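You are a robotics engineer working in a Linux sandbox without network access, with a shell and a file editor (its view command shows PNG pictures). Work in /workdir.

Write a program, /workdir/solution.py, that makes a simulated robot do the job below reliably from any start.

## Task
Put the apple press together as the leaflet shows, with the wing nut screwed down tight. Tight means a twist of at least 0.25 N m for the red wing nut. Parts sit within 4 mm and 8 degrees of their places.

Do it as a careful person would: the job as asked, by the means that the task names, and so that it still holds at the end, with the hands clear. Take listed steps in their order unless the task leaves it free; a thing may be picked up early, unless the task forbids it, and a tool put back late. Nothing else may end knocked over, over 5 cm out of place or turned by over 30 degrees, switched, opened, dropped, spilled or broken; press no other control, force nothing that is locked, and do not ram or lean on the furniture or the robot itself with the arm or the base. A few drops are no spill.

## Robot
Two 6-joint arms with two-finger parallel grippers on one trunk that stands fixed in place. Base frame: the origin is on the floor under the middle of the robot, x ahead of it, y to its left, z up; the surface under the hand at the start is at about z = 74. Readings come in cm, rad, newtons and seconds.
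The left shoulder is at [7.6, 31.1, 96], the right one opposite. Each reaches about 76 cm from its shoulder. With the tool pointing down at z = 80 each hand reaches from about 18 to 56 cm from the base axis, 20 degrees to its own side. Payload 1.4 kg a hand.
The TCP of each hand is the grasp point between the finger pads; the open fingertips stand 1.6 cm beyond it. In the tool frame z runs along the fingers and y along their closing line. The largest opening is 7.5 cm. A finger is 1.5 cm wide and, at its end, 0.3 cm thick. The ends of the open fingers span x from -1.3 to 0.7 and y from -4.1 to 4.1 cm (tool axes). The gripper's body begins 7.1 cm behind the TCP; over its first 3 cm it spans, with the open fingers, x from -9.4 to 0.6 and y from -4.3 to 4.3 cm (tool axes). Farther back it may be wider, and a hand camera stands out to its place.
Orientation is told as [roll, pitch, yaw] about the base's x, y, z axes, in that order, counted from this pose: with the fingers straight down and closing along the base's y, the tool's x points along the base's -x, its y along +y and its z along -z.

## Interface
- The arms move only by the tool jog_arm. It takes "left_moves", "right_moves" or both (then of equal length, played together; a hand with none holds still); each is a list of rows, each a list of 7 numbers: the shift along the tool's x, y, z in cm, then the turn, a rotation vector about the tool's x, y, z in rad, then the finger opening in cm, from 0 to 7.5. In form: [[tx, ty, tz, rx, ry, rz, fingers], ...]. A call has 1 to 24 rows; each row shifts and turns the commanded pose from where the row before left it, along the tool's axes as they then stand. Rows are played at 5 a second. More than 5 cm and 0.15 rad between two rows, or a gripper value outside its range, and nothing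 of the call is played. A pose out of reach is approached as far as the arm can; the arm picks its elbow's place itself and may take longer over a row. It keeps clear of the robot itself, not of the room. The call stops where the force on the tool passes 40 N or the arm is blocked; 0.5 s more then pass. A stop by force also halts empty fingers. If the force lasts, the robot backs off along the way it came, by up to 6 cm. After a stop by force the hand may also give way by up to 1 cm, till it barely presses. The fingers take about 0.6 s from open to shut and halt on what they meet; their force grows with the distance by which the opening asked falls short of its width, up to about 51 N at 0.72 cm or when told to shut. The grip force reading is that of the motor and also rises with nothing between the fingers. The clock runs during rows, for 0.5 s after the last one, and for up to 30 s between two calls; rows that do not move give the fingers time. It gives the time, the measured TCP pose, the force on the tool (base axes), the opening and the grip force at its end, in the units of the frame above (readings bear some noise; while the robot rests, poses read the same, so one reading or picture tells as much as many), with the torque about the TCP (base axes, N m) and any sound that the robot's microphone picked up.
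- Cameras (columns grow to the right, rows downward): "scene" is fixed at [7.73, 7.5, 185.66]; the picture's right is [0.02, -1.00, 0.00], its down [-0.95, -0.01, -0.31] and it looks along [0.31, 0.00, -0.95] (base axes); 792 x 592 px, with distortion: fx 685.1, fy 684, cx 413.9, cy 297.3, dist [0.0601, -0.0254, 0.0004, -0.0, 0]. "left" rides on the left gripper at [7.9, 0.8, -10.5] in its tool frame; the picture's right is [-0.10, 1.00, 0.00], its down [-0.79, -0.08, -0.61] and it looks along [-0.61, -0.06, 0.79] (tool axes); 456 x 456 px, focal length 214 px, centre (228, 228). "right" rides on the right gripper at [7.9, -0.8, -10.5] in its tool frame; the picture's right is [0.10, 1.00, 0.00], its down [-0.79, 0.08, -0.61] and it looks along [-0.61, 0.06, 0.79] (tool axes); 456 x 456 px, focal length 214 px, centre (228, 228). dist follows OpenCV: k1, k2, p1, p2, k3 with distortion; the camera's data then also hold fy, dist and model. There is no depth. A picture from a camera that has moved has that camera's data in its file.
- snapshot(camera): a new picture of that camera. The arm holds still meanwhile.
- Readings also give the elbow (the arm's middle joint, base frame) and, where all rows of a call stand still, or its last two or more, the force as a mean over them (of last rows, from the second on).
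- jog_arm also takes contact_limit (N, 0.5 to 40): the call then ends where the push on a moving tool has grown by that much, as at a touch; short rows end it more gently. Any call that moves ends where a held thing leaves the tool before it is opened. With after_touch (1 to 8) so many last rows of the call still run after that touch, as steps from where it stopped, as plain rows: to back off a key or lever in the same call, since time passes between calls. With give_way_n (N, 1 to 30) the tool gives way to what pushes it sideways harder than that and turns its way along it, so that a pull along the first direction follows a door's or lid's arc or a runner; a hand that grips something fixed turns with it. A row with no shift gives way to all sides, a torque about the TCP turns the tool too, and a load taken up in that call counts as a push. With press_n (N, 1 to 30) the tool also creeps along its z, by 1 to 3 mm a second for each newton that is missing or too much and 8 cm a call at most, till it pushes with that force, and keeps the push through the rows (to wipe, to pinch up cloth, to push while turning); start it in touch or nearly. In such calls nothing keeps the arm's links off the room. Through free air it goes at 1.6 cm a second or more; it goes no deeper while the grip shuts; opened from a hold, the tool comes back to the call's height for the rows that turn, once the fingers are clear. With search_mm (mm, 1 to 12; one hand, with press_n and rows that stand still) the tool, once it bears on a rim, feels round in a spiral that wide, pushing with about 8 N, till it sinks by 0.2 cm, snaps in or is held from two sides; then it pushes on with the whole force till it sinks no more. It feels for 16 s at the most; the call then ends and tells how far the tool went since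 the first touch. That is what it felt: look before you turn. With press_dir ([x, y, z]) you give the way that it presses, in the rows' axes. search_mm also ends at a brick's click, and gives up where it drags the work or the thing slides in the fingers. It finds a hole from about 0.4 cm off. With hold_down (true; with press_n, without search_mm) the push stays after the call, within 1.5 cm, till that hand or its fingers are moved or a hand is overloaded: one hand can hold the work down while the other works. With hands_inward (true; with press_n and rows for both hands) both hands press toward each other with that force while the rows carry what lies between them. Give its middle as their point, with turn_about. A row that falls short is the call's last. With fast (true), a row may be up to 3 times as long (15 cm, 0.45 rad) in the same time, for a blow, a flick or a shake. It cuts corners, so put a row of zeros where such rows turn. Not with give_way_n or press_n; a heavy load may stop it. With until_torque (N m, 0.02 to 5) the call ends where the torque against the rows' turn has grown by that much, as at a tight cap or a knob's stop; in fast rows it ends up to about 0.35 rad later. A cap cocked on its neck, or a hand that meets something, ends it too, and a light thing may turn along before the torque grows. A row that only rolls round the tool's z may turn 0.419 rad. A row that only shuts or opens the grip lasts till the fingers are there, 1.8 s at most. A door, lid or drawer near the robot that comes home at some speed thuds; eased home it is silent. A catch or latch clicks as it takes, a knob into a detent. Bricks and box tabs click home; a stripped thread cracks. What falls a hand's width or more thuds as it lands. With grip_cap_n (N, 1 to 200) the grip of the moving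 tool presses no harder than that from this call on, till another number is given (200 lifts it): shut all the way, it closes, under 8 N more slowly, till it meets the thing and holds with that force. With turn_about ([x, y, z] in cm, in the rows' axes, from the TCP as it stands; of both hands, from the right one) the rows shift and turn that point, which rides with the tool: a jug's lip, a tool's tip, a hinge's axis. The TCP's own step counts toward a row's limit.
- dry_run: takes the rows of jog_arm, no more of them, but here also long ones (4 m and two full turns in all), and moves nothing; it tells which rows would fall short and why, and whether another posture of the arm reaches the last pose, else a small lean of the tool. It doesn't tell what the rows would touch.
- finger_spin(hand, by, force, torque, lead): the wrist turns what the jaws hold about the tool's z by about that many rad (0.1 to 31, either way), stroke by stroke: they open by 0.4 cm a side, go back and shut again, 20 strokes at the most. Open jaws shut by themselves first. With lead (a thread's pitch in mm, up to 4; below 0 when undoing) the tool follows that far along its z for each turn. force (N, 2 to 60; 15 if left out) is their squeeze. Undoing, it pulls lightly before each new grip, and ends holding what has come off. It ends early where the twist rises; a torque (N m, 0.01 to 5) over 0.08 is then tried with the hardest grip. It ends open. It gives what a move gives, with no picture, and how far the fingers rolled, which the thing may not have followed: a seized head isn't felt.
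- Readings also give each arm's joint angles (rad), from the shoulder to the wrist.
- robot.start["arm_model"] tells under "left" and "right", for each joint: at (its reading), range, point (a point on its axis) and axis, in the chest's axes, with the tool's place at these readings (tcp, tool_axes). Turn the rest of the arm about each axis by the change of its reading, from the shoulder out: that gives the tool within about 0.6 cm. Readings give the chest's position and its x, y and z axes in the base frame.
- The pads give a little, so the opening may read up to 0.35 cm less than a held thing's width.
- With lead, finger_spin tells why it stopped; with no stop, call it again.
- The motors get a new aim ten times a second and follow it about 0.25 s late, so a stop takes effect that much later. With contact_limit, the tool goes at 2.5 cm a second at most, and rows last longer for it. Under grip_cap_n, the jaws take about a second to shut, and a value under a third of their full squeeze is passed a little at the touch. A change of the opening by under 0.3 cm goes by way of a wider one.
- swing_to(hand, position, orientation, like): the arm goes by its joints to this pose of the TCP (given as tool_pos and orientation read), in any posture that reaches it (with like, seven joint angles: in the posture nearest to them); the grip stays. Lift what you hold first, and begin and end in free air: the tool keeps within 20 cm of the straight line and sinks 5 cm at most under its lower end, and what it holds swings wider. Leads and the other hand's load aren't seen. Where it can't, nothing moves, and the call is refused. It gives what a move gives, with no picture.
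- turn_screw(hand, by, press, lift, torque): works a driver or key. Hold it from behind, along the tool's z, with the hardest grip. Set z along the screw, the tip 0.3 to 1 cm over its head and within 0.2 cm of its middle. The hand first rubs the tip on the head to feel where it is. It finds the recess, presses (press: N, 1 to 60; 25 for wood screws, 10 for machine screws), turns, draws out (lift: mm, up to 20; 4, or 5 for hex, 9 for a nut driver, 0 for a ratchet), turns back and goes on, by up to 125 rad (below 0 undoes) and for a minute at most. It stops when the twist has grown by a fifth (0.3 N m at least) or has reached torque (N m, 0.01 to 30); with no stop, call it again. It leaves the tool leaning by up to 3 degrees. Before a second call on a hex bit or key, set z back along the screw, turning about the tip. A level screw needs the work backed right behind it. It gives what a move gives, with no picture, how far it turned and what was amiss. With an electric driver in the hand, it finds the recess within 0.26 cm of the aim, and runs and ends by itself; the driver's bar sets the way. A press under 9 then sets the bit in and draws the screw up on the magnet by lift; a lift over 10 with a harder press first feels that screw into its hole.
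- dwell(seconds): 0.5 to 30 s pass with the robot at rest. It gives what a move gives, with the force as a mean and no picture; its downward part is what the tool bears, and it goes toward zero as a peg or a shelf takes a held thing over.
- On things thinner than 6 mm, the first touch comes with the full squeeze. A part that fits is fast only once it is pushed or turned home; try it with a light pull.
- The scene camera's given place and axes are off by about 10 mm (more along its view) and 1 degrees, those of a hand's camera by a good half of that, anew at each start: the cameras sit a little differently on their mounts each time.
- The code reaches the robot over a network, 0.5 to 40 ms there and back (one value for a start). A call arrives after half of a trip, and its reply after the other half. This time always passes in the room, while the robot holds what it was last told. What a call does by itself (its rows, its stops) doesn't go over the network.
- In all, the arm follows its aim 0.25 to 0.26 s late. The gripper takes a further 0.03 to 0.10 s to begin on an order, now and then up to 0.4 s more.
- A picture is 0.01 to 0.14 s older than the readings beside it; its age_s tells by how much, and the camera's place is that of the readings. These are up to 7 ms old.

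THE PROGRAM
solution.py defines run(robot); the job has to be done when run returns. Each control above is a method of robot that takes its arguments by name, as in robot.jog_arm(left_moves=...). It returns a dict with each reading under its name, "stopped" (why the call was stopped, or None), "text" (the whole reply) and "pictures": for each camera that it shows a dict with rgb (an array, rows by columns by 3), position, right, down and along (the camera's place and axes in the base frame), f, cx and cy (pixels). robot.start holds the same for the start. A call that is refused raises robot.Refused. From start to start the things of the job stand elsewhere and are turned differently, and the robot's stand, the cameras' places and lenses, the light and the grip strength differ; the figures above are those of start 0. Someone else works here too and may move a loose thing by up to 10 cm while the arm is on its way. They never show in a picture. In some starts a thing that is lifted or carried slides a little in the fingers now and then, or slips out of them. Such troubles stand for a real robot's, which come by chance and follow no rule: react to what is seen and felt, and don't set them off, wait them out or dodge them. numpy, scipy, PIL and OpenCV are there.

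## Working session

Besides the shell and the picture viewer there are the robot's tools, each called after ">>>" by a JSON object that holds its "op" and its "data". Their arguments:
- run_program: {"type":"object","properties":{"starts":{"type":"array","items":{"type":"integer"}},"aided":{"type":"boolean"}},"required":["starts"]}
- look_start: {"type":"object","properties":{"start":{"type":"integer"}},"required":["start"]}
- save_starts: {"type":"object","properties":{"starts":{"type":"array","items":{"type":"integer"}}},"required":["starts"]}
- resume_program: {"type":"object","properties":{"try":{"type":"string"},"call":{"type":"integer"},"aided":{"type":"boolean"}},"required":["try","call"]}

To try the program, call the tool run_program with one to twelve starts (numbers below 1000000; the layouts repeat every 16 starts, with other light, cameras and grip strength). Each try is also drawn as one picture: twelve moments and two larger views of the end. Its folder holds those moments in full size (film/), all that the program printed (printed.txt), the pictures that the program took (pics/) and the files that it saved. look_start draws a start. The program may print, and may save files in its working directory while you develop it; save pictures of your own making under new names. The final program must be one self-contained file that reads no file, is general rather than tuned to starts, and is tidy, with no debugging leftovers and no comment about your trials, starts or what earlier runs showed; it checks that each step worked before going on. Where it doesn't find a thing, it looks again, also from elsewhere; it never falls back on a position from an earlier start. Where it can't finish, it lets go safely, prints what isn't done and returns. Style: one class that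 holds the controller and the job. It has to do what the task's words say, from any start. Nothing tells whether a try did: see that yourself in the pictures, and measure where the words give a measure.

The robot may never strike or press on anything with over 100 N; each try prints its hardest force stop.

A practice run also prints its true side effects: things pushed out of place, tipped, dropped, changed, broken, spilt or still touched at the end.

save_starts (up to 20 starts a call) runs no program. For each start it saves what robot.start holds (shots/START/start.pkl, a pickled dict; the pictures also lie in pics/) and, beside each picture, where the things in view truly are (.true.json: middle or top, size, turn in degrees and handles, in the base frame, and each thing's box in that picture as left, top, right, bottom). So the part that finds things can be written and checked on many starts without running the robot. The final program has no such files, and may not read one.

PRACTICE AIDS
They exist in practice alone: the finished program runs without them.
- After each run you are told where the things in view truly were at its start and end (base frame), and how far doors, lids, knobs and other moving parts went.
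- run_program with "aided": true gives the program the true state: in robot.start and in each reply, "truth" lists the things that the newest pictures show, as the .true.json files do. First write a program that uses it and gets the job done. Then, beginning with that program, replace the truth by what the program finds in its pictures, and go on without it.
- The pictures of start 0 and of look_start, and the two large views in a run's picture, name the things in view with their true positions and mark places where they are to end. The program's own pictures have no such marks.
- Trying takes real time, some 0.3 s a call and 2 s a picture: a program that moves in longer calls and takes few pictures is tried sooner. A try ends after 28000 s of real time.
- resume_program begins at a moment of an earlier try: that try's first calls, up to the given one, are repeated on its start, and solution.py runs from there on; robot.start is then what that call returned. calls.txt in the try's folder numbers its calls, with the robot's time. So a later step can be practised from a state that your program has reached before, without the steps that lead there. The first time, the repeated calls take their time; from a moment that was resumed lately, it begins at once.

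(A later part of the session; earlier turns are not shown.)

```bash
cd /workdir && ls && wc -l src/*.py && cat build.sh
```

```text
__pycache__
an1.py
b1.pkl
b1.py
b2.py
b3.py
b4.py
bases.json
build.sh
c1.py
cp.py
crop.py
dbg.py
dev.py
drop.py
e.py
e1.py
e2.py
e3.py
ed.py
ev.sh
ev2.sh
f1.py
head.py
hl.py
kin.py
kin2.py
ld.py
lib0.py
mont.py
o1.txt
o2.txt
p1.py
p2.py
pics
pix.pkl
plot.py
runs
shots
sol_off.py
solution.py
src
src_v1
src_v2
src_v3
src_v4
src_v5
start0
t1.py
t10.py
t11.py
t12.py
t13.py
t14.py
t15.py
t16.py
t17.py
t18.py
t19.py
t2.py
t20.py
t21.py
t22.py
t23.py
t24.py
t25.py
t26.py
t27.py
t28.py
t3.py
t4.py
t5.py
t6.py
t7.py
t8.py
t9.py
v
vis0.py
x1.py
x10.py
x11.py
x12.py
x13.py
x14.py
x15.py
x2.py
x3.py
x4.py
x5.py
x6.py
x7.py
x8.py
x9.py
  349 src/a_geo.py
  500 src/b_vis.py
  503 src/c_job.py
  502 src/d_job.py
    9 src/z_run.py
 1863 total
#!/bin/bash
# build.sh [experiment]  -> solution.py
cd /workdir
if [ -z "$1" ]; then cat src/a_geo.py src/b_vis.py src/c_job.py src/d_job.py src/z_run.py > solution.py
else cat src/a_geo.py src/b_vis.py src/c_job.py src/d_job.py dev.py $1 > solution.py; fi
python3 -m py_compile solution.py
```

```bash
cd /workdir && cat src/a_geo.py
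```

```text
"""Builds the apple press: ten staves, hoop, plate, two spacers, collar and wing nut.

Lengths are in cm and angles in rad, in the robot's base frame. Poses are 4 x 4 matrices.
"""
from collections import Counter
from itertools import product
from types import SimpleNamespace

import cv2
import numpy as np
from scipy.linalg import block_diag
from scipy.ndimage import uniform_filter
from scipy.sparse.csgraph import dijkstra
from scipy.spatial.transform import Rotation

HANDS = ("left", "right")
SIDE = {"left": 1.0, "right": -1.0}
OTHER = {"left": "right", "right": "left"}
UP = np.array([0.0, 0.0, 1.0])
DEG = np.pi / 180

# The press. Heights hold for a table top at TABLE.
TABLE = 74.0
FLOOR, RING_TOP, RIM_TOP, SPINDLE_TOP = 78.0, 79.6, 79.4, 91.75
SOCKET_RADIUS, TRAY_RADIUS, SPINDLE_RADIUS = 5.8, 9.9, 0.6
STAVE = np.array([0.6, 1.4, 5.0])
RACK, RACK_FLOOR = np.array([10.5, 5.6, 1.4]), 75.0
NUT_START, NUT_SEAT, PITCH = 91.52, 90.5, 0.175

# The arm.
UPPER, FORE, FORE_BEND = 26.4, np.hypot(24.5, 6.0), np.arctan2(6.0, 24.5)
JOINT_LOW = np.array([-2.5, -1.536, 0.24, -1.536, -1.536, -2.059])
JOINT_HIGH = np.array([2.5, 2.059, 3.054, 1.536, 1.536, 2.059])
OPEN = 7.5


# ---------------------------------------------------------------- poses and kinematics

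def turn(axis, angle):
    """Rotation matrix about one coordinate axis."""
    c, s = np.cos(angle), np.sin(angle)
    i, j = (axis + 1) % 3, (axis + 2) % 3
    matrix = np.eye(3)
    matrix[i, i], matrix[i, j], matrix[j, i], matrix[j, j] = c, -s, s, c
    return matrix


def pose(position=(0, 0, 0), rotation=None):
    matrix = np.eye(4)
    matrix[:3, 3] = position
    if rotation is not None:
        matrix[:3, :3] = rotation
    return matrix


def upright(x, y, z, yaw=0.0):
    return pose((x, y, z), turn(2, yaw))


def inverse(frame):
    return pose(-frame[:3, :3].T @ frame[:3, 3], frame[:3, :3].T)


def carry(frame, points):
    return np.asarray(points, float) @ frame[:3, :3].T + frame[:3, 3]


def shifted(frame, shift):
    return pose(frame[:3, 3] + shift, frame[:3, :3])


def small(step):
    """Pose made of a shift and a rotation vector."""
    return pose(step[:3], cv2.Rodrigues(np.array(step[3:6], float))[0])


def steps(frame):
    """The shift and the rotation vector of a pose."""
    return np.r_[frame[:3, 3], Rotation.from_matrix(frame[:3, :3]).as_rotvec()]


def nudged(frame, step):
    """The frame shifted, and turned about its own origin, in the base's axes."""
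    return pose(frame[:3, 3] + step[:3], small(step)[:3, :3] @ frame[:3, :3])


def nudge_between(frame, other):
    return steps(pose(other[:3, 3] - frame[:3, 3], other[:3, :3] @ frame[:3, :3].T))


def unit(vectors):
    return vectors / (np.linalg.norm(vectors, axis=-1, keepdims=True) + 1e-9)


def yaw_of(frame):
    return np.arctan2(frame[1, 0], frame[0, 0])


def lean_of(frame):
    return np.arccos(np.clip(frame[2, 2], -1, 1))


def wrap(angle, period=2 * np.pi):
    return (angle + period / 2) % period - period / 2


def bearing(hand, point):
    """The direction of a point from the arm's shoulder."""
    return np.arctan2(point[1] - 30.0 * SIDE[hand], point[0] - 6.0)


def tool(position, heading, tilt):
    """Tool pose with a level closing line; the fingers tilt from straight down toward the heading."""
    return pose(position, turn(2, heading) @ turn(1, np.pi - tilt))


def chain(hand, q):
    """The tool's pose, and points along the arm, at joint angles q."""
    rotation = turn(2, q[0])
    shoulder = np.array([6.0, 30.0 * SIDE[hand], 96.0]) + 2.0 * rotation[:, 0]
    rotation = rotation @ turn(1, q[1])
    elbow = shoulder + UPPER * rotation[:, 2]
    rotation = rotation @ turn(1, q[2] - np.pi / 2)
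    wrist = elbow + rotation @ [24.5, 0, 6.0]
    rotation = rotation @ turn(1, q[3])
    cross = wrist + 7.4 * rotation[:, 0]
    motor = cross + 6.0 * rotation[:, 2]
    rotation = rotation @ turn(2, q[4]) @ turn(0, q[5])
    frame = pose(cross + rotation @ [16.63, 0, -4.4], rotation @ turn(1, np.pi / 2))
    return frame, np.array([shoulder, elbow, wrist, motor])


def forward(hand, q):
    return chain(hand, q)[0]


def joints(hand, frame):
    """Joint angles for a tool pose, and how many cm of reach are left."""
    x, y, z = frame[:3, :3].T
    cross = frame[:3, 3] - 16.63 * z - 4.4 * x - [6.0, 30.0 * SIDE[hand], 96.0]
    swing = np.arctan2(cross[1], cross[0])
    out = np.array([np.cos(swing), np.sin(swing), 0.0])
    yaw = np.arcsin(np.clip(out[0] * z[1] - out[1] * z[0], -1, 1))
    pitch = np.arctan2(-z[2], z @ out)
    axis = np.sin(pitch) * out + np.cos(pitch) * UP
    far, high = cross @ out - 2.0 - 7.4 * np.cos(pitch), cross[2] + 7.4 * np.sin(pitch)
    spare = UPPER + FORE - np.hypot(far, high)
    span = np.clip(np.hypot(far, high), 2.0, UPPER + FORE - 1e-6)
    lift = np.pi / 2 - np.arctan2(high, far) - np.arccos((UPPER**2 + span**2 - FORE**2) / (2 * UPPER * span))
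    elbow = np.pi + FORE_BEND - np.arccos((UPPER**2 + FORE**2 - span**2) / (2 * UPPER * FORE))
    q = np.array([swing, lift, elbow, wrap(pitch - lift - elbow + np.pi / 2), yaw, np.arctan2(y @ axis, -x @ axis)])
    return q, spare


def ease(hand, frame):
    """Positive where a pose lies well inside the arm's range; 1 and more is comfortable."""
    q, spare = joints(hand, frame)
    limits = min((q - JOINT_LOW).min(), (JOINT_HIGH - q).min(), 1.35 - abs(q[4]))
    return min((spare - 0.5) / 2.0, (limits - 0.07) / 0.15)


# ---------------------------------------------------------------- solids and clearance

def box(frame, half, tint=(0, 0, 0)):
    """A box. Its tint is a mix of red, green and blue that is higher on it than around it."""
    return SimpleNamespace(frame=frame, half=np.asarray(half, float), bore=None, tint=tint)


def prism(frame, profile, half_thickness, tint=(0, 0, 0)):
    """A convex profile in the frame's x and z, drawn out along y. For clearances it counts as its box."""
    profile = np.insert(np.array(profile, float), 1, 0, axis=1)
    middle = (profile.max(0) + profile.min(0)) / 2
    solid = box(frame @ pose(middle), profile.max(0) - middle + [0, half_thickness, 0], tint)
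    solid.profile = profile - middle
    return solid


def faces(solid):
    """The corners of a box's or prism's profile and its planes: one from each corner on, and the two ends."""
    corners = getattr(solid, "profile", solid.half * [(1, 0, 1), (1, 0, -1), (-1, 0, -1), (-1, 0, 1)])
    normals = (np.roll(corners, -1, 0) - corners)[:, ::-1] * [-1, 0, 1]
    normals = normals / np.linalg.norm(normals, axis=1, keepdims=True)
    ends = [(0, side, 0, -solid.half[1]) for side in (1, -1)]
    return corners, np.vstack([np.c_[normals, -(normals * corners).sum(1)], ends])


def tube(frame, radius, low, high, bore=0.0, tint=(0, 0, 0)):
    """A cylinder along the frame's z, with a bore."""
    return SimpleNamespace(frame=frame @ pose((0, 0, (low + high) / 2)),
                           half=np.array([radius, radius, (high - low) / 2]), bore=bore, tint=tint)


def rod(start, end, radius):
    along = (end - start) / np.linalg.norm(end - start)
    rotation = turn(2, np.arctan2(along[1], along[0])) @ turn(1, np.arccos(along[2]))
    return tube(pose(start, rotation), radius, -0.6 * radius, np.linalg.norm(end - start) + 0.6 * radius)


def put(frame, solids):
    return [SimpleNamespace(**{**vars(solid), "frame": frame @ solid.frame}) for solid in solids]


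def distance(solid, points):
    """Signed distance of points from a solid."""
    local = (points - solid.frame[:3, 3]) @ solid.frame[:3, :3]
    if solid.bore is None:
        over = np.abs(local) - solid.half
    else:
        radius = np.hypot(local[:, 0], local[:, 1])
        side = np.maximum(radius - solid.half[0], solid.bore - radius if solid.bore else -np.inf)
        over = np.stack([side, np.abs(local[:, 2]) - solid.half[2]], 1)
    return np.sqrt((np.maximum(over, 0) ** 2).sum(1)) + np.minimum(over.max(1), 0)


def skin(solid, spacing=0.9):
    """Balls (x, y, z, radius) on the surface of a solid."""
    ticks = [np.linspace(-h, h, int(np.ceil(2 * h / spacing)) + 1) for h in solid.half]
    if solid.bore is None:
        points = np.array(list(product(*ticks)))
        points = points[(np.abs(points) > solid.half - 1e-6).any(1)]
    else:
        points = np.array([(r * np.cos(a), r * np.sin(a), z) for r in {solid.half[0], solid.bore} - {0}
                           for a in np.linspace(0, 2 * np.pi, int(2 * np.pi * r / spacing) + 4) for z in ticks[2]])
    return np.c_[carry(solid.frame, points), np.zeros(len(points))]


def finger_section(z):
    """The back edge and the thickness of a finger at height z of the tool."""
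    back = np.interp(z, [-6.3, -5.7, -5.0, -4.0, -2.2, 0.0, 1.6], [-9.5, -9.5, -7.0, -5.0, -3.2, -1.55, -0.45])
    return back, np.interp(z, [-5.0, -3.0, -1.2, 0.0, 1.6], [2.45, 1.6, 0.8, 0.6, 0.3])


def gripper_balls():
    """Balls on one shut finger and on the rest of the hand, in the tool frame."""
    finger = []
    for z in np.linspace(1.6, -6.3, 13):
        back, thick = finger_section(z)
        finger += [(x, y, z, 0.0) for x in np.linspace(back, 0.7, int((0.7 - back) / 0.9) + 2) for y in (0, thick)]
    body = skin(box(pose((-4.4, 0, -7.8)), (5.05, 4.3, 1.5)), 1.1)
    rest = [(-4.3, 0, z, 3.1) for z in (-11, -13.5, -16, -18.5)] + [(x, 0, -12.5, 0.9) for x in range(-1, 8)]
    return np.array(finger), np.vstack([body, rest, [(8.7, 0, -12.2, 2.3), (7.9, 0, -10.8, 1.3)]])


FINGER_BALLS, BODY_BALLS = gripper_balls()
FINGERS = box(pose((-1.5, 0, -2.3)), (2.5, 4.6, 4))


def hand_balls(opening):
    finger = FINGER_BALLS + [0, opening / 2, 0, 0]
    return np.vstack([finger, finger * [1, -1, 1, 1], BODY_BALLS])


def placed(frame, balls):
    return np.c_[carry(frame, balls[:, :3]), balls[:, 3]]


def gaps(balls, solids, enough=3.0):
    """The gap between the balls and each solid, told up to `enough`."""
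    points, result = balls[:, :3], np.full(len(solids), float(enough))
    low, high = (points - balls[:, 3:]).min(0), (points + balls[:, 3:]).max(0)
    for k, solid in enumerate(solids):
        middle, extent = solid.frame[:3, 3], np.abs(solid.frame[:3, :3]) @ solid.half + enough
        if (middle - extent < high).all() and (middle + extent > low).all():
            result[k] = min(enough, (distance(solid, points) - balls[:, 3]).min())
    return result


def gap(balls, solids, enough=3.0):
    return gaps(balls, solids, enough).min(initial=enough)


def arm_balls(hand, frame, balls):
    """Balls on the forearm and the wrist, and the given ones on the tool, for a pose of the tool."""
    _, elbow, wrist, motor = chain(hand, joints(hand, frame)[0])[1]
    links = np.vstack([np.linspace(elbow, wrist, 6), np.linspace(wrist, motor, 3)])
    return np.vstack([placed(frame, balls), np.c_[links, np.full(len(links), 4.0)]])


def arm_solids(hand, frame):
    """An arm without its fingers."""
    points = chain(hand, joints(hand, frame)[0])[1]
    links = [rod(start, end, 4.5) for start, end in zip(points, points[1:])]
    return links + put(frame, [box(pose((-4.4, 0, -7.8)), (5.2, 5.5, 1.8)), tube(pose((-4.3, 0, 0)), 3.3, -21, -8),
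                               box(pose((4.5, 0, -12.2)), (6, 1.9, 1.9))])


def route(hand, start, goal, balls, solids, lowly, random):
    """The corners of a way of the tool that keeps clear of the solids, or None. `lowly` is the cost of going high."""
    def room(frame):
        return gap(arm_balls(hand, frame, balls), solids, 5.0)

    def spare(frame):
        if ease(hand, frame) < least:
            return -1.0
        needed = [own + 0.25 * max(0, np.linalg.norm(frame[:3, 3] - end) - 1) for end, own in ends]
        return room(frame) - min(2.5, *needed)

    def clear(first, second):
        change = nudge_between(first, second)
        length, part = np.linalg.norm(change[:3]) + 20 * np.linalg.norm(change[3:]) + 1e-6, 0.0
        while part < 1:
            left = spare(nudged(first, part * change))
            if left < 0:
                return False
            part += max(left, 0.7) / length
        return True

    ends = [(frame[:3, 3], room(frame) - 0.15) for frame in (start, goal)]
    least = min(0, ease(hand, start), ease(hand, goal)) - 0.1
    low, postures = min(start[2, 3], goal[2, 3]), [joints(hand, frame)[0] for frame in (start, goal)]
    line = [nudged(start, part * nudge_between(start, goal)) for part in np.linspace(0, 1, 6)]
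    fresh = [shifted(frame, (low + height - frame[2, 3]) * UP) for frame in line for height in (2.5, 6, 10, 14, 18, 23)]
    fresh += [shifted(frame, height * UP) for frame in (start, goal) for height in (1.5, 4)]
    fresh += [forward(hand, q) for q in np.linspace(*postures, 5)[1:-1]]
    corners, verdicts = [start, goal], {}
    for width in (0.2, 0.4, 0.7, 1.0):
        corners += [frame for frame in fresh if spare(frame) > 0]
        points = np.array(corners)[:, :3, 3]
        turns = Rotation.from_matrix(np.array(corners)[:, :3, :3]).as_quat()
        lengths = np.linalg.norm(points[:, None] - points, axis=2) + 30 * np.arccos(np.minimum(np.abs(turns @ turns.T), 1))
        lengths = 1 + lengths * (1 + lowly * np.maximum((points[:, 2:] + points[:, 2]) / 2 - low, 0))
        for _ in range(200):
            for (a, b), verdict in verdicts.items():
                lengths[a, b] = lengths[b, a] = lengths[a, b] if verdict else np.inf
            before, way = dijkstra(lengths, indices=1, return_predecessors=True)[1], [0]
            if before[0] < 0:
                break
            while way[-1] != 1:
                way.append(before[way[-1]])
            for leg in zip(way, way[1:]):
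                if leg not in verdicts:
                    verdicts[leg] = clear(*(corners[k] for k in leg))
                if not verdicts[leg]:
                    break
            else:
                return [corners[k] for k in way]
        drawn = postures[0] + random.uniform(-0.1, 1.1, (50, 1)) * (postures[1] - postures[0])
        fresh = [forward(hand, q) for q in drawn + width * random.standard_normal((50, 6))]
    return None


def paced(corners):
    """Poses along a way, one to a row, closer together near its ends."""
    legs = [nudge_between(first, second) for first, second in zip(corners, corners[1:])]
    marks = np.cumsum([0] + [max(np.linalg.norm(leg[:3]) / 2.6, np.linalg.norm(leg[3:]) / 0.085, 1e-3) for leg in legs])
    rows = np.arange(1, int(marks[-1]) + 6)
    strides = np.minimum(np.minimum(rows, rows[::-1]), 4)
    parts = np.interp(marks[-1] * strides.cumsum() / strides.sum(), marks, np.arange(len(marks))) * (1 - 1e-9)
    return [nudged(corners[int(part)], part % 1 * legs[int(part)]) for part in parts]
```

```bash
cd /workdir && sed -n 1,260p src/b_vis.py
```

```text
# ---------------------------------------------------------------- pictures

EDGE_BIAS = 0.25  # pixels by which all edges of a thing may show too far in or out


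def view_of(picture):
    left, _, right = np.linalg.svd(np.array([picture["right"], picture["down"], picture["along"]]).T)
    given = pose(picture["position"], left @ right)
    return SimpleNamespace(given=given, frame=given, rgb=np.asarray(picture["rgb"], np.float32)[..., :3],
                           focal=np.array([picture["f"], picture.get("fy", picture["f"])]),
                           centre=np.array([picture["cx"], picture["cy"]]) - 0.5, dist=picture.get("dist"))


def project(view, points):
    local = (points - view.frame[:3, 3]) @ view.frame[:3, :3]
    flat = np.clip(local[..., :2] / np.maximum(local[..., 2:], 1e-3), -3, 3)
    if view.dist is not None:
        k1, k2, p1, p2, k3 = view.dist
        x, y = flat[..., 0], flat[..., 1]
        r = np.minimum(x * x + y * y, 1.5)
        scale = 1 + r * (k1 + r * (k2 + r * k3))
        flat = np.stack([x * scale + 2 * p1 * x * y + p2 * (r + 2 * x * x),
                         y * scale + p1 * (r + 2 * y * y) + 2 * p2 * x * y], -1)
    return view.centre + view.focal * flat


def in_picture(view, pixels, border=4):
    return ((pixels > border) & (pixels < np.array(view.rgb.shape[1::-1]) - 1 - border)).all(-1)


def sample(image, pixels):
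    pixels = pixels.astype(np.float32)
    return cv2.remap(image, pixels[..., 0], pixels[..., 1], cv2.INTER_CUBIC, borderMode=cv2.BORDER_REPLICATE)


def hides(solid, eye, points, margin=0.1):
    """Which points the solid hides from the eye."""
    start = carry(inverse(solid.frame), eye)
    ray = (points - eye) @ solid.frame[:3, :3]
    near, far = np.zeros(len(ray)), 1 - 0.1 / np.linalg.norm(ray, axis=1)
    if solid.bore is None:
        planes = solid.planes if hasattr(solid, "planes") else faces(solid)[1]
    else:
        planes = np.array([[0, 0, 1, -solid.half[2]], [0, 0, -1, -solid.half[2]]])
        a, b = (ray[:, :2] ** 2).sum(1) + 1e-9, ray[:, :2] @ start[:2]
        square = b * b - a * (start[:2] @ start[:2] - (solid.half[0] + margin) ** 2)
        root = np.sqrt(np.maximum(square, 0))
        near, far = np.maximum(near, (-b - root) / a), np.minimum(far, (root - b) / a)
    rate = ray @ planes[:, :3].T
    crossing = (margin - planes[:, :3] @ start - planes[:, 3]) / np.where(np.abs(rate) < 1e-9, 1e-9, rate)
    near = np.maximum(near, np.where(rate <= -1e-9, crossing, -np.inf).max(1))
    far = np.minimum(far, np.where(rate > -1e-9, crossing, np.inf).min(1))
    hit = near < far
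    if solid.bore:
        ends = [np.linalg.norm(start[:2] + t[:, None] * ray[:, :2], axis=1) for t in (near, far)]
        hit &= np.maximum(*ends) > solid.bore - margin
    return hit


def hidden(solids, eye, points, margin=0.1):
    covered = np.zeros(len(points), bool)
    for solid in solids:
        covered |= hides(solid, eye, points, margin)
    return covered


def shown(view, points, screens):
    """Which points lie in a picture with nothing in front of them."""
    eye = view.frame[:3, 3]
    seen = in_picture(view, project(view, points)) & ((points - eye) @ view.frame[:3, 2] > 1)
    seen[seen] = ~hidden(screens, eye, points[seen], 0.2)
    return seen


def hand_screens(frame, opening):
    """A hand's body and fingers, as they stand in a camera's way."""
    screens = [box(frame @ pose((-4.3, 0, -7.9)), (5.3, 4.4 + opening / 4, 1.9)),
               tube(frame @ pose((-4.3, 0, 0)), 3.2, -20, -8)]
    for side in (1, -1):
        finger = box(frame @ pose((0, side * opening / 2, 0)), (0, 0, 0))
        finger.planes = np.array([[1, 0, 0.06, -1.0], [0, -side, 0, 0], [0, 0, 1, -1.6], [0, 0, -1, -7],
                                  [-0.81, 0, 0.586, -1.32], [0, 0.95 * side, 0.3, -0.85]])
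        screens.append(finger)
    return screens


# An edge sample is a row of: point, tangent, way into the thing, tint (all zero: any change of colour).

def line_edges(start, end, inward, tint, spacing):
    start, end = np.asarray(start, float), np.asarray(end, float)
    length = np.linalg.norm(end - start)
    count = max(3, int(length / spacing))
    along = np.linspace(0.22, length - 0.22, count)[:, None] / length
    return np.c_[start + along * (end - start), np.tile(np.r_[(end - start) / length, inward, tint], (count, 1))]


def circle_edges(radius, z, inward, tint, spacing):
    angle = np.linspace(0, 2 * np.pi, max(20, int(2 * np.pi * radius / spacing)), endpoint=False)
    out = np.c_[np.cos(angle), np.sin(angle), 0 * angle]
    return np.c_[radius * out + z * UP, np.cross(UP, out), inward * -out, np.tile(tint, (len(out), 1))]


def box_edges(solid, eye, spacing):
    corners, planes = faces(solid)
    sides, across, lines, found = planes[:-2, :3], solid.half * [0, 1, 0], [], []
    for k, corner in enumerate(corners):
        lines.append((corner - across, corner + across, sides[k - 1], sides[k]))
        lines += [(corner + way * across, corners[k + 1 - len(corners)] + way * across, sides[k], np.array([0, way, 0]))
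                  for way in (1, -1)]
    for start, end, first, second in lines:
        sight = (eye - (start + end) / 2) / np.linalg.norm(eye - (start + end) / 2)
        least, most = sorted([sight @ first, sight @ second])
        if np.linalg.norm(end - start) > 0.55 and most > 0 and (least <= 0 or least > 0.12 and first @ second < 0.3):
            inward, tint = (-(first + second), solid.tint) if least <= 0 else (first - second, (0, 0, 0))
            found.append(line_edges(start, end, inward, tint, spacing))
    return found


def tube_edges(solid, eye, spacing):
    radius, high = solid.half[0], solid.half[2]
    found = []
    for end in (1, -1):
        rim = circle_edges(radius, end * high, 1, solid.tint, spacing)
        wall_seen = ((rim[:, :3] - eye) * rim[:, 6:9]).sum(1) > 0
        face_seen = end * eye[2] > high
        rim[:, 8] = -end
        if face_seen:
            rim[wall_seen, 8], rim[wall_seen, 9:] = end, 0
            if solid.bore:
                found.append(circle_edges(solid.bore, end * high, -1, (0, 0, 0), spacing))
        found.append(rim[wall_seen | face_seen])
    away = np.hypot(eye[0], eye[1])
    if away > radius and high > 0.3:
        for side in (1, -1):
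            out = turn(2, np.arctan2(eye[1], eye[0]) + side * np.arccos(radius / away))[:, 0]
            found.append(line_edges(radius * out - high * UP, radius * out + high * UP, -out, solid.tint, spacing))
    return found


def moved_edges(frame, edges):
    rotation = frame[:3, :3].T
    return np.c_[carry(frame, edges[:, :3]), edges[:, 3:6] @ rotation, edges[:, 6:9] @ rotation, edges[:, 9:]]


def outline(solids, eye, spacing=0.45):
    """Samples of the edges that solids show to the eye."""
    found = []
    for solid in solids:
        maker = box_edges if solid.bore is None else tube_edges
        parts = maker(solid, carry(inverse(solid.frame), eye), spacing)
        edges = moved_edges(solid.frame, np.vstack(parts + [np.zeros((0, 12))]))
        found.append(edges[~hidden([other for other in solids if other is not solid], eye, edges[:, :3], 0.04)])
    return np.vstack(found)


def traced(view, frame, shape, screens):
    """The visible edges of a shape: pixels, inward normals, tints and how the pixels follow a nudge."""
    eye = view.frame[:3, 3]
    edges = moved_edges(frame, shape(carry(inverse(frame), eye)))
    edges = edges[in_picture(view, project(view, edges[:, :3])) & ~hidden(screens, eye, edges[:, :3], 0.15)]
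    points = edges[:, :3]
    pixels = project(view, points)
    slope = np.stack([project(view, points + 0.01 * axis) - pixels for axis in np.eye(3)], -1) / 0.01
    tangent, inward = (np.einsum("nij,nj->ni", slope, edges[:, k:k + 3]) for k in (3, 6))
    normal = tangent[:, ::-1] * [-1, 1] / (np.linalg.norm(tangent, axis=1, keepdims=True) + 1e-9)
    normal *= np.where((normal * inward).sum(1) < 0, -1, 1)[:, None]
    follow = np.concatenate([slope, np.cross((points - frame[:3, 3])[:, None], slope)], -1)
    return pixels, normal, edges[:, 9:], follow


def edge_offsets(view, pixels, normal, tint, reach):
    """How far along its normal the picture's edge lies from each sample, and how strong it is."""
    ticks = np.arange(-reach - 0.75, reach + 0.76, 0.25)
    line = pixels[:, None] + ticks[:, None] * normal[:, None]
    across = normal[:, None, ::-1] * [-1, 1]
    profile = sum(sample(view.rgb, line + k * across) for k in (-1, 0, 1)) / 3
    change = profile[:, 4:] - profile[:, :-4]
    size = np.linalg.norm(change, axis=2) / np.sqrt(3)
    signed = (change * tint[:, None]).sum(2)
    strength = np.where(tint.any(1)[:, None], np.clip(2 * signed, 0, size), size)
    strength = strength * 100 / (profile.mean((1, 2))[:, None] + 50)
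    before, here, after = strength[:, :-2], strength[:, 1:-1], strength[:, 2:]
    ticks = ticks[3:-3]
    merit = np.where((here > before) & (here >= after), np.sqrt(here) * np.exp(-0.7 * (ticks / reach) ** 2), 0)
    pick = np.arange(len(pixels)), merit.argmax(1)
    bend = np.minimum(before[pick] - 2 * here[pick] + after[pick], -1e-6)
    offset = ticks[pick[1]] + 0.125 * np.clip((before[pick] - after[pick]) / bend, -1, 1)
    return offset, np.where(merit[pick] > 0, here[pick], 0)


def rough_nudges(view, pixels, normal, tint, follow, doubt, random):
    """The nudges within the doubt that lay the samples best on the picture's edges."""
    soft = cv2.GaussianBlur(view.rgb, (0, 0), 1.1)
    scale = 100 / 8 / (cv2.blur(soft.mean(2), (9, 9))[..., None] + 50)
    slopes = np.concatenate([cv2.Sobel(soft, -1, 1, 0) * scale, cv2.Sobel(soft, -1, 0, 1) * scale], 2)
    slopes = (slopes / (np.linalg.norm(slopes, axis=2, keepdims=True) + 4.0)).reshape(-1, 6)
    some = random.permutation(len(pixels))[:160]
    pixels, normal, tint, follow = pixels[some], normal[some].astype(np.float32), tint[some], follow[some]
    signed, tint = tint.any(1), (tint / (np.linalg.norm(tint, axis=1, keepdims=True) + 1e-9)).astype(np.float32)
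    root, (rows, columns) = np.linalg.cholesky(doubt), view.rgb.shape[:2]
    motion = (follow @ root).reshape(-1, 6)

    def merit(draws):
        at = np.rint(pixels + (draws @ motion.T).reshape(len(draws), -1, 2)).astype(np.int32)
        found = slopes[np.clip(at[..., 1], 0, rows - 1) * columns + np.clip(at[..., 0], 0, columns - 1)]
        across = found[..., :3] * normal[:, :1] + found[..., 3:] * normal[:, 1:]
        size = np.sqrt((across**2).sum(2))
        size -= 0.7 * np.sqrt(np.maximum((found**2).sum(2) - size**2, 0))
        agreement = np.where(signed, np.minimum(3 * (across * tint).sum(2), size), size)
        return np.maximum(agreement, -0.1).mean(1) - 0.003 * (draws**2).sum(1)

    spread, axes = np.linalg.eigh(motion.T @ motion / len(pixels))
    spread = np.sqrt(np.maximum(spread, 1e-9))
    count = int(np.clip(12 * np.maximum(spread / 1.2, 1).prod(), 200, 9000))
    draws = np.vstack([np.zeros(6), 1.25 * random.standard_normal((count, 6))])
    merits = np.concatenate([merit(draws[k:k + 1000]) for k in range(0, len(draws), 1000)])
    for keep, width in ((40, 2.0), (24, 1.4), (16, 1.0), (10, 0.7), (6, 0.5)):
        best = np.argsort(-merits)[:keep]
        draws, merits = draws[best], merits[best]
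        trials = draws[:, None] + (random.standard_normal((keep, 40, 6)) * np.minimum(0.5, width / spread)) @ axes.T
        trials[:, 0] = draws
        results = merit(trials.reshape(-1, 6)).reshape(keep, -1)
        draws, merits = trials[np.arange(keep), results.argmax(1)], results.max(1)
    return draws[np.argsort(-merits)[:2]] @ root.T


def fit(view, frame, shape, doubt, screens=()):
    """Finds a shape near a pose whose nudge has the covariance `doubt`.

    Gives the pose, what doubt is left, and the share of the visible samples that lie on an edge.
    """
    best = SimpleNamespace(frame=frame, doubt=doubt, share=0.0, count=0, merit=-np.inf)
    trace = traced(view, frame, shape, screens)
    if len(trace[0]) < 12:
        return best
    firmness = np.linalg.inv(doubt)
    for step in [*rough_nudges(view, *trace, doubt, np.random.default_rng(0)), np.zeros(6)]:
        for reach in (3.0, 2.0, 1.5, 1.25, 1.25):
            pixels, normal, tint, follow = traced(view, nudged(frame, step), shape, screens)
            if len(pixels) < 12:
                break
            offset, strength = edge_offsets(view, pixels, normal, tint, reach)
            slope, change = np.c_[np.einsum("ni,nij->nj", normal, follow), np.ones(len(pixels))], np.zeros(7)
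            for _ in range(4):
                miss = offset - slope @ change
                weight = 3.0 * strength**2 / (strength**2 + 36) / (1 + (3.0 * miss / reach) ** 2) ** 2
                left = np.linalg.inv(block_diag(firmness, EDGE_BIAS**-2) + slope.T @ (weight[:, None] * slope))
                change = left @ (slope.T @ (weight * offset) - np.r_[firmness @ step, 0])
            step = step + change[:6]
        else:
            good = strength**2 / (strength**2 + 9) * np.exp(-((offset - slope @ change) / 0.7) ** 2)
            merit = good.sum() / (len(good) + 20) - 0.003 * (step @ firmness @ step + (change[6] / EDGE_BIAS) ** 2)
            if merit > best.merit:
                best = SimpleNamespace(frame=nudged(frame, step), doubt=left[:6, :6], share=good.mean(), count=len(good),
                                       merit=merit)
    return best
```

```bash
cd /workdir && sed -n 261,500p src/b_vis.py
```

```text
def spread(shift, lean, axes=np.eye(3), pivot=(0, 0, 0)):
    """Covariance of a nudge, from the deviations of its shift and of its turn about a pivot, along given axes."""
    both = np.kron(np.eye(2), axes)
    both[:3, 3:] = np.cross(pivot, axes.T).T
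    return both @ np.diag(np.r_[np.broadcast_to(shift, 3), np.broadcast_to(lean, 3)] ** 2) @ both.T


# ---------------------------------------------------------------- the parts

def inner_points(solids, count=80):
    points = np.random.default_rng(0).uniform(-7.5, 7.5, (100000, 3))
    return points[np.min([distance(solid, points) for solid in solids], 0) < -0.15][:count]


HERE = np.eye(4)
HALF_TURNS = [upright(0, 0, 0, yaw) for yaw in (0, np.pi)]
ALL_TURNS = [upright(0, 0, 0, yaw * DEG) for yaw in range(0, 360, 5)]
REDDISH, WARM, GREENISH, BRIGHT = (1, 0, 0), (1, 0, -1), (-1, 1, 0), (0.33, 0.33, 0.33)
SOCKETS = [upright(0, 0, 0, np.pi / 2 + k * np.pi / 5) @ pose((SOCKET_RADIUS, 0, FLOOR + STAVE[2] - RING_TOP))
           for k in range(10)]
RACK_PLACES = [pose((4.2 * column, 3.0 * row, RACK_FLOOR + STAVE[2] - TABLE))
               for row in (-1, 1) for column in range(-2, 3)]
SPINDLE = tube(HERE, SPINDLE_RADIUS, FLOOR - RING_TOP, SPINDLE_TOP - RING_TOP)
BASE_SOLIDS = [tube(HERE, TRAY_RADIUS, TABLE - RING_TOP, FLOOR - RING_TOP), tube(HERE, 7.0, -2, 0, 4.8),
               tube(HERE, TRAY_RADIUS, -2, RIM_TOP - RING_TOP, 9.5), box(pose((-11, 0, -1.3)), (1.5, 1.8, 1.1)), SPINDLE]
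RACK_SOLID = box(pose((0, 0, RACK[2])), RACK, (0, 1, -1))
LEAFLET = box(pose(rotation=turn(1, 0.51)) @ pose((0, 0, 15.1)), (0.05, 21.0, 15.1), BRIGHT)
WING = [(1.15, 1.87), (1.96, 3.0), (2.68, 3.0), (3.0, 2.75), (3.0, 1.65), (2.06, 0.53), (1.15, 0.42)]
FIXTURES = ("base", "leaflet", "rack")
SOLIDS = {
    "base": BASE_SOLIDS,
    "leaflet": [LEAFLET],
    "rack": [RACK_SOLID],
    "stave": [box(HERE, STAVE - 0.02)],
    "hoop": [tube(HERE, 7.1, 0, 1.9, 4.75)],
    "plate": [tube(HERE, 4.5, 0, 1.8, 0.65, WARM), tube(HERE, 2.0, 1.8, 4.3, 0.65)],
    "spacer": [tube(HERE, 2.6, 0, 3.5, 0.65, WARM)],
    "collar": [tube(HERE, 1.8, 0, 1.2, 0.65, (0, 1, -1))],
    "nut": [tube(HERE, 1.25, 0.08, 1.85, 0.6, (1, -1, 0)), *(prism(turned, WING, 0.35, (1, -1, 0)) for turned in HALF_TURNS)],
}
SKINS = {kind: np.vstack([skin(solid) for solid in solids]) for kind, solids in SOLIDS.items() if kind not in FIXTURES}
BODIES = {kind: inner_points(SOLIDS[kind][:1 if kind == "plate" else None]) for kind in SKINS}  # of the part's colour
# What turns a part into itself: about its axis, and end for end.
TURNS = {kind: HALF_TURNS if kind in ("stave", "nut") else ALL_TURNS for kind in SKINS}
FLIPS = {kind: pose(2 * SOLIDS[kind][0].frame[:3, 3], turn(0, np.pi)) for kind in ("stave", "hoop", "spacer", "collar")}


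def place(kind, frame, mouth, play=0.4):
    """Where a part goes, in the base's frame, the height over it at which it enters, and how far off it may sit."""
    return SimpleNamespace(kind=kind, frame=frame, mouth=mouth, play=play)


PLACES = [place("stave", socket, RING_TOP - FLOOR, 0.5) for socket in SOCKETS]
PLACES += [place("hoop", pose((0, 0, 86.35 - RING_TOP)), 1.65)]
PLACES += [place(kind, pose((0, 0, seat - RING_TOP)), SPINDLE_TOP - seat)
           for kind, seat in (("plate", FLOOR), ("spacer", 82.3), ("spacer", 85.8), ("collar", 89.3), ("nut", NUT_START))]


def flat_base_edges():
    """The edges on top of the socket ring and of the tray's rim."""
    wide, side = np.tan(np.pi / 10), []
    for radius, half, way in ((6.8, 6.8 * wide, -1), (4.82, 4.82 * wide, 1), (6.445, 1.44, 1), (5.165, 1.44, -1)):
        side.append(line_edges((radius, -half, 0), (radius, half, 0), (way, 0, 0), REDDISH, 0.55))
    side += [line_edges((5.25, 1.44 * way, 0), (6.35, 1.44 * way, 0), (0, way, 0), REDDISH, 0.5) for way in (1, -1)]
    ring = [moved_edges(upright(0, 0, 0, yaw_of(socket)), np.vstack(side)) for socket in SOCKETS]
    return np.vstack(ring + [circle_edges(9.5, RIM_TOP - RING_TOP, -1, (0, 1, 0), 0.7)])


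FLAT_BASE_EDGES = flat_base_edges()


def base_shape(eye):
    rim = circle_edges(TRAY_RADIUS, RIM_TOP - RING_TOP, 1, GREENISH, 0.5)
    edges = np.vstack([FLAT_BASE_EDGES, rim[((rim[:, :3] - eye) * rim[:, 6:9]).sum(1) < 0]])
    edges = edges[(edges[:, 0] > -9) | (np.abs(edges[:, 1]) > 2.2)]
    return np.vstack([edges[~hides(SPINDLE, eye, edges[:, :3], 0.15)], outline([SPINDLE], eye)])


def shape_of(solids, spacing=0.45):
    return lambda eye: outline(solids, eye, spacing)


# ---------------------------------------------------------------- finding things by colour

CELL = 0.3
GRID = np.dstack(np.meshgrid(np.arange(18, 90, CELL), np.arange(-54, 54, CELL), indexing="ij"))
PATCH = np.dstack(np.meshgrid(*[np.arange(-85, 86) * CELL] * 2, [0.0], indexing="ij")).reshape(-1, 3)
# The height at which a thing shows, the range of its colour and its footprint.
LOOKS = {
    "base": (79.0, (-9, -9, -9), (-0.2, 9, 9), tube(HERE, TRAY_RADIUS, -1, 1, 6.8)),
    "rack": (76.8, (0.055, -9, -9), (0.2, -0.14, 9), box(HERE, RACK)),
    "stave": (79.0, (0.04, -0.42, -9), (0.135, -0.09, 9), box(HERE, STAVE)),
    "hoop": (75.6, (-0.16, -0.06, -0.3), (-0.035, 0.16, 0.33), tube(HERE, 7.1, -1, 1, 4.75)),
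    "plate": (75.2, (0.165, -9, -9), (0.36, -0.15, 9), tube(HERE, 4.5, -1, 1, 2.0)),
    "spacer": (76.0, (0.165, -9, -9), (0.36, -0.15, 9), tube(HERE, 2.6, -1, 1)),
    "collar": (74.8, (-0.03, -9, -9), (0.15, -0.34, 9), tube(HERE, 1.8, -1, 1)),
    "nut": (75.5, (0.38, -9, -9), (9, 9, 9), box(HERE, (2.6, 0.8, 1))),
}
# From the logs of red, green and blue to a redness and a blueness that shade leaves alone, and a brightness.
COLOUR_AXES = np.float32([[1, -0.95, 0], [0, -1.15, 1], [0, 1, 0]])


def colour_match(view, kind, screens):
    """For each pixel, from 1 where it has a thing's colour to -1 where it hasn't. Colours count from the bare table's."""
    _, low, high, _ = LOOKS[kind]
    colours = np.log(cv2.GaussianBlur(view.rgb, (0, 0), 0.6) + 50) @ COLOUR_AXES.T
    table = np.array(list(product(range(26, 71), range(-44, 45), [TABLE + 0.5])))
    bare = sample(colours, project(view, table)[None])[0][shown(view, table, screens)]
    bare = bare[(np.abs(bare[:, 0] - 0.3) < 0.27) & (bare[:, 2] > 4.35)]
    if not len(bare):
        return 0 * colours[..., 0]
    colours -= np.median(bare, 0)
    return np.clip((np.minimum(colours - low, high - colours) / [0.02, 0.05, 0.1]).min(2), -1, 1).astype(np.float32)


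def colour_map(view, kind, screens):
    """Over a level grid: 1 where the picture has a thing's colour, -1 where it hasn't and 0 where it is screened."""
    points = np.dstack([GRID, np.full(GRID.shape[:2], LOOKS[kind][0])])
    match = sample(colour_match(view, kind, screens), project(view, points))
    return (shown(view, points, screens) * np.sign(match)).astype(np.float32)


def candidates(colours, kind, most=3):
    """Level poses at which a colour map has a patch of the thing's size."""
    height, _, _, footprint = LOOKS[kind]
    seen, match = np.abs(colours), np.maximum(colours, 0)
    yaws = np.arange(0, np.pi, 0.12) if footprint.bore is None else [0.0]
    scores = []
    for yaw in yaws:
        away = distance(footprint, PATCH @ turn(2, yaw)).reshape(171, 171)
        inside, around = (away < 0) / (away < 0).sum(), (np.abs(away - 1.5) < 1) / (np.abs(away - 1.5) < 1).sum()
        covered, visible, spilt = (cv2.filter2D(image, -1, weights, borderType=cv2.BORDER_CONSTANT)
                                   for image, weights in ((match, inside), (seen, inside), (match, around)))
        scores.append(covered / (0.75 * visible + 0.25) - 0.6 * spilt)
    score, turned, found = np.max(scores, 0), np.argmax(scores, 0), []
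    while len(found) < most and score.max() > 0.25:
        at = np.unravel_index(score.argmax(), score.shape)
        found.append(upright(*GRID[at], height, yaws[turned[at]]))
        score[np.linalg.norm(GRID - GRID[at], axis=2) < footprint.half[:2].max() + 1] = 0
    return found


def leaflet_spot(view, base):
    """The level pose beyond the base at which the leaflet's outline best parts a white inside from a darker outside."""
    ticks = np.linspace(-0.9, 0.9, 7)
    rim = np.array([row for way in (1, -1) for tick in ticks for row in ((0, way, tick, 0, way, 0), (0, tick, way, 0, 0, way))])
    sides = [carry(LEAFLET.frame, rim[:, :3] * LEAFLET.half + 0.7 * way * rim[:, 3:]) for way in (-1, 1)]
    spots = GRID[::3, ::3][(np.abs(GRID[::3, ::3] - base[:2, 3] - [18, 0]) < [10, 28]).all(2)]
    spots, eye = np.c_[spots, np.full(len(spots), TABLE)], view.frame[:3, 3]
    whiteness, best = np.log(cv2.GaussianBlur(view.rgb, (0, 0), 1.0).min(2) + 20), (-np.inf, None)
    for yaw in np.arange(-0.5, 0.5, 0.04):
        inner, outer = (spots[:, None] + side @ turn(2, yaw).T for side in sides)
        pixels = project(view, inner), project(view, outer)
        seen = in_picture(view, pixels[0]) & in_picture(view, pixels[1]) & ((inner - eye) @ view.frame[:3, 2] > 1)
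        score = (seen * np.clip(sample(whiteness, pixels[0]) - sample(whiteness, pixels[1]), -0.1, 0.25)).sum(1)
        best = max(best, (score.max(), upright(*spots[score.argmax()], yaw)), key=lambda found: found[0])
    return best[1]


def on_table(view, frame, height):
    """The level pose at a height that shows where the frame does."""
    eye = view.frame[:3, 3]
    ray = frame[:3, 3] - eye
    return upright(*(eye + ray * (height - eye[2]) / ray[2]), yaw_of(frame))


# ---------------------------------------------------------------- finding a part that has fallen

VOXEL, CORNER, VOXELS = 0.5, np.array([20, -54, TABLE - 0.75]), (132, 216, 44)
RESTING = np.array([turn(axis, angle * np.pi / 2) for axis, angle in ((0, 0), (0, 0), (0, 1), (1, 1), (0, 2))])


def new_tally(solids):
    """A count, over the space on and around the solids, of how far pictures speak for a part's being there."""
    points = CORNER + VOXEL * np.indices(VOXELS).reshape(3, -1).T
    free = np.min([distance(solid, points) for solid in solids], 0)
    near = (free > 0) & (free < 7)
    return SimpleNamespace(points=points[near], near=near, support=free[near] < 2.5,
                           votes=np.where(near, 0, np.where(free < -0.2, -4, 0)).astype(np.float32))


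def vote(tally, view, kind, screens, alike, tabletop):
    """Counts a picture in. The part's colour counts little in front of things that are alike, or off the table."""
    seen = shown(view, tally.points, screens)
    points, eye = tally.points[seen], view.frame[:3, 3]
    pixels = np.rint(project(view, points)).astype(int)
    votes = colour_match(view, kind, screens)[pixels[:, 1], pixels[:, 0]]
    rays = points[votes > 0] - eye
    ends = eye + rays * (TABLE - eye[2]) / np.minimum(rays[:, 2:], -1e-3)
    beyond = np.array([cv2.pointPolygonTest(tabletop, end, True) < -12 for end in ends[:, :2].tolist()], bool)
    votes[votes > 0] *= np.where(beyond | hidden(alike, eye, ends, 0.3), 0.3, 1)
    tally.votes[np.flatnonzero(tally.near)[seen]] += np.where(votes > 0, votes, 1.5 * votes)


def likeliest(tally, centre, reach, tried=()):
    """The best-voted point that could bear a part, within reach of a centre and away from those tried, and its votes."""
    votes = uniform_filter(tally.votes.clip(-0.5, 2).reshape(VOXELS), 3).ravel()[tally.near]
    away = np.linalg.norm((tally.points - centre)[:, :2], axis=1)
    wanted = tally.support & (away < reach)
    for spot in tried:
        wanted &= np.linalg.norm(tally.points - spot, axis=1) > 4
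    votes = np.where(wanted, votes / (1 + (away / 30) ** 2), -np.inf)
    return tally.points[votes.argmax()], votes.max()


def votes_for(tally, kind, rotations, positions):
    """The mean vote over the body of a part, for each of many poses."""
    points = positions[..., None, :] + BODIES[kind] @ np.swapaxes(rotations, -1, -2)
    cells = np.rint((points - CORNER) / VOXEL).astype(int)
    return tally.votes[np.ravel_multi_index(np.moveaxis(cells, -1, 0), VOXELS, "clip")].clip(-3, 3).mean(-1)


def guesses(tally, kind, spot, random, most=10):
    """Poses near a spot, unlike each other, in which a part lies low and best fills the well-voted space."""
    def merit(rotations, positions):
        return votes_for(tally, kind, rotations, positions) - 0.05 * (positions + rotations @ body.mean(0))[..., 2]

    body, count = BODIES[kind], 12000
    weights = tally.votes[tally.near].clip(1e-3, 3) ** 3 * (np.linalg.norm(tally.points - spot, axis=1) < 4)
    loose = np.arange(count) % 2 == 0
    rotations = Rotation.from_rotvec(random.uniform(0, 2 * np.pi, (count, 1)) * UP).as_matrix() @ random.choice(RESTING, count)
    rotations[loose] = Rotation.from_quat(random.standard_normal((loose.sum(), 4))).as_matrix()
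    positions = random.choice(tally.points, count, p=weights / weights.sum(dtype=float))
    positions = positions - np.einsum("nij,nj->ni", rotations, random.choice(body, count))
    merits = merit(rotations, positions)
    for keep, width in ((400, 1.0), (200, 0.7), (120, 0.5), (120, 0.3)):
        best = np.concatenate([np.argsort(np.where(loose == sort, -merits, np.inf))[:keep // 2] for sort in (False, True)])
        nudges = width * random.standard_normal((keep, 30, 6)) * (np.arange(30) > 0)[:, None]
        nudges[~loose[best], :, 3:5] = 0
        turns = Rotation.from_rotvec(0.2 * nudges[..., 3:].reshape(-1, 3)).as_matrix().reshape(keep, 30, 3, 3)
        rotations, positions, loose = turns @ rotations[best, None], positions[best, None] + 0.6 * nudges[..., :3], loose[best]
        merits = merit(rotations, positions)
        rotations, positions, merits = (values[np.arange(keep), merits.argmax(1)] for values in (rotations, positions, merits))
    found = []
    for k in np.argsort(0.15 * loose - merits):
        frame = pose(positions[k], rotations[k])
        if all(np.min([distance(solid, carry(frame, body)) for solid in put(other, SOLIDS[kind])], 0).max() > 0.35
               for other in found):
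            found.append(frame)
    return found[:most]
```

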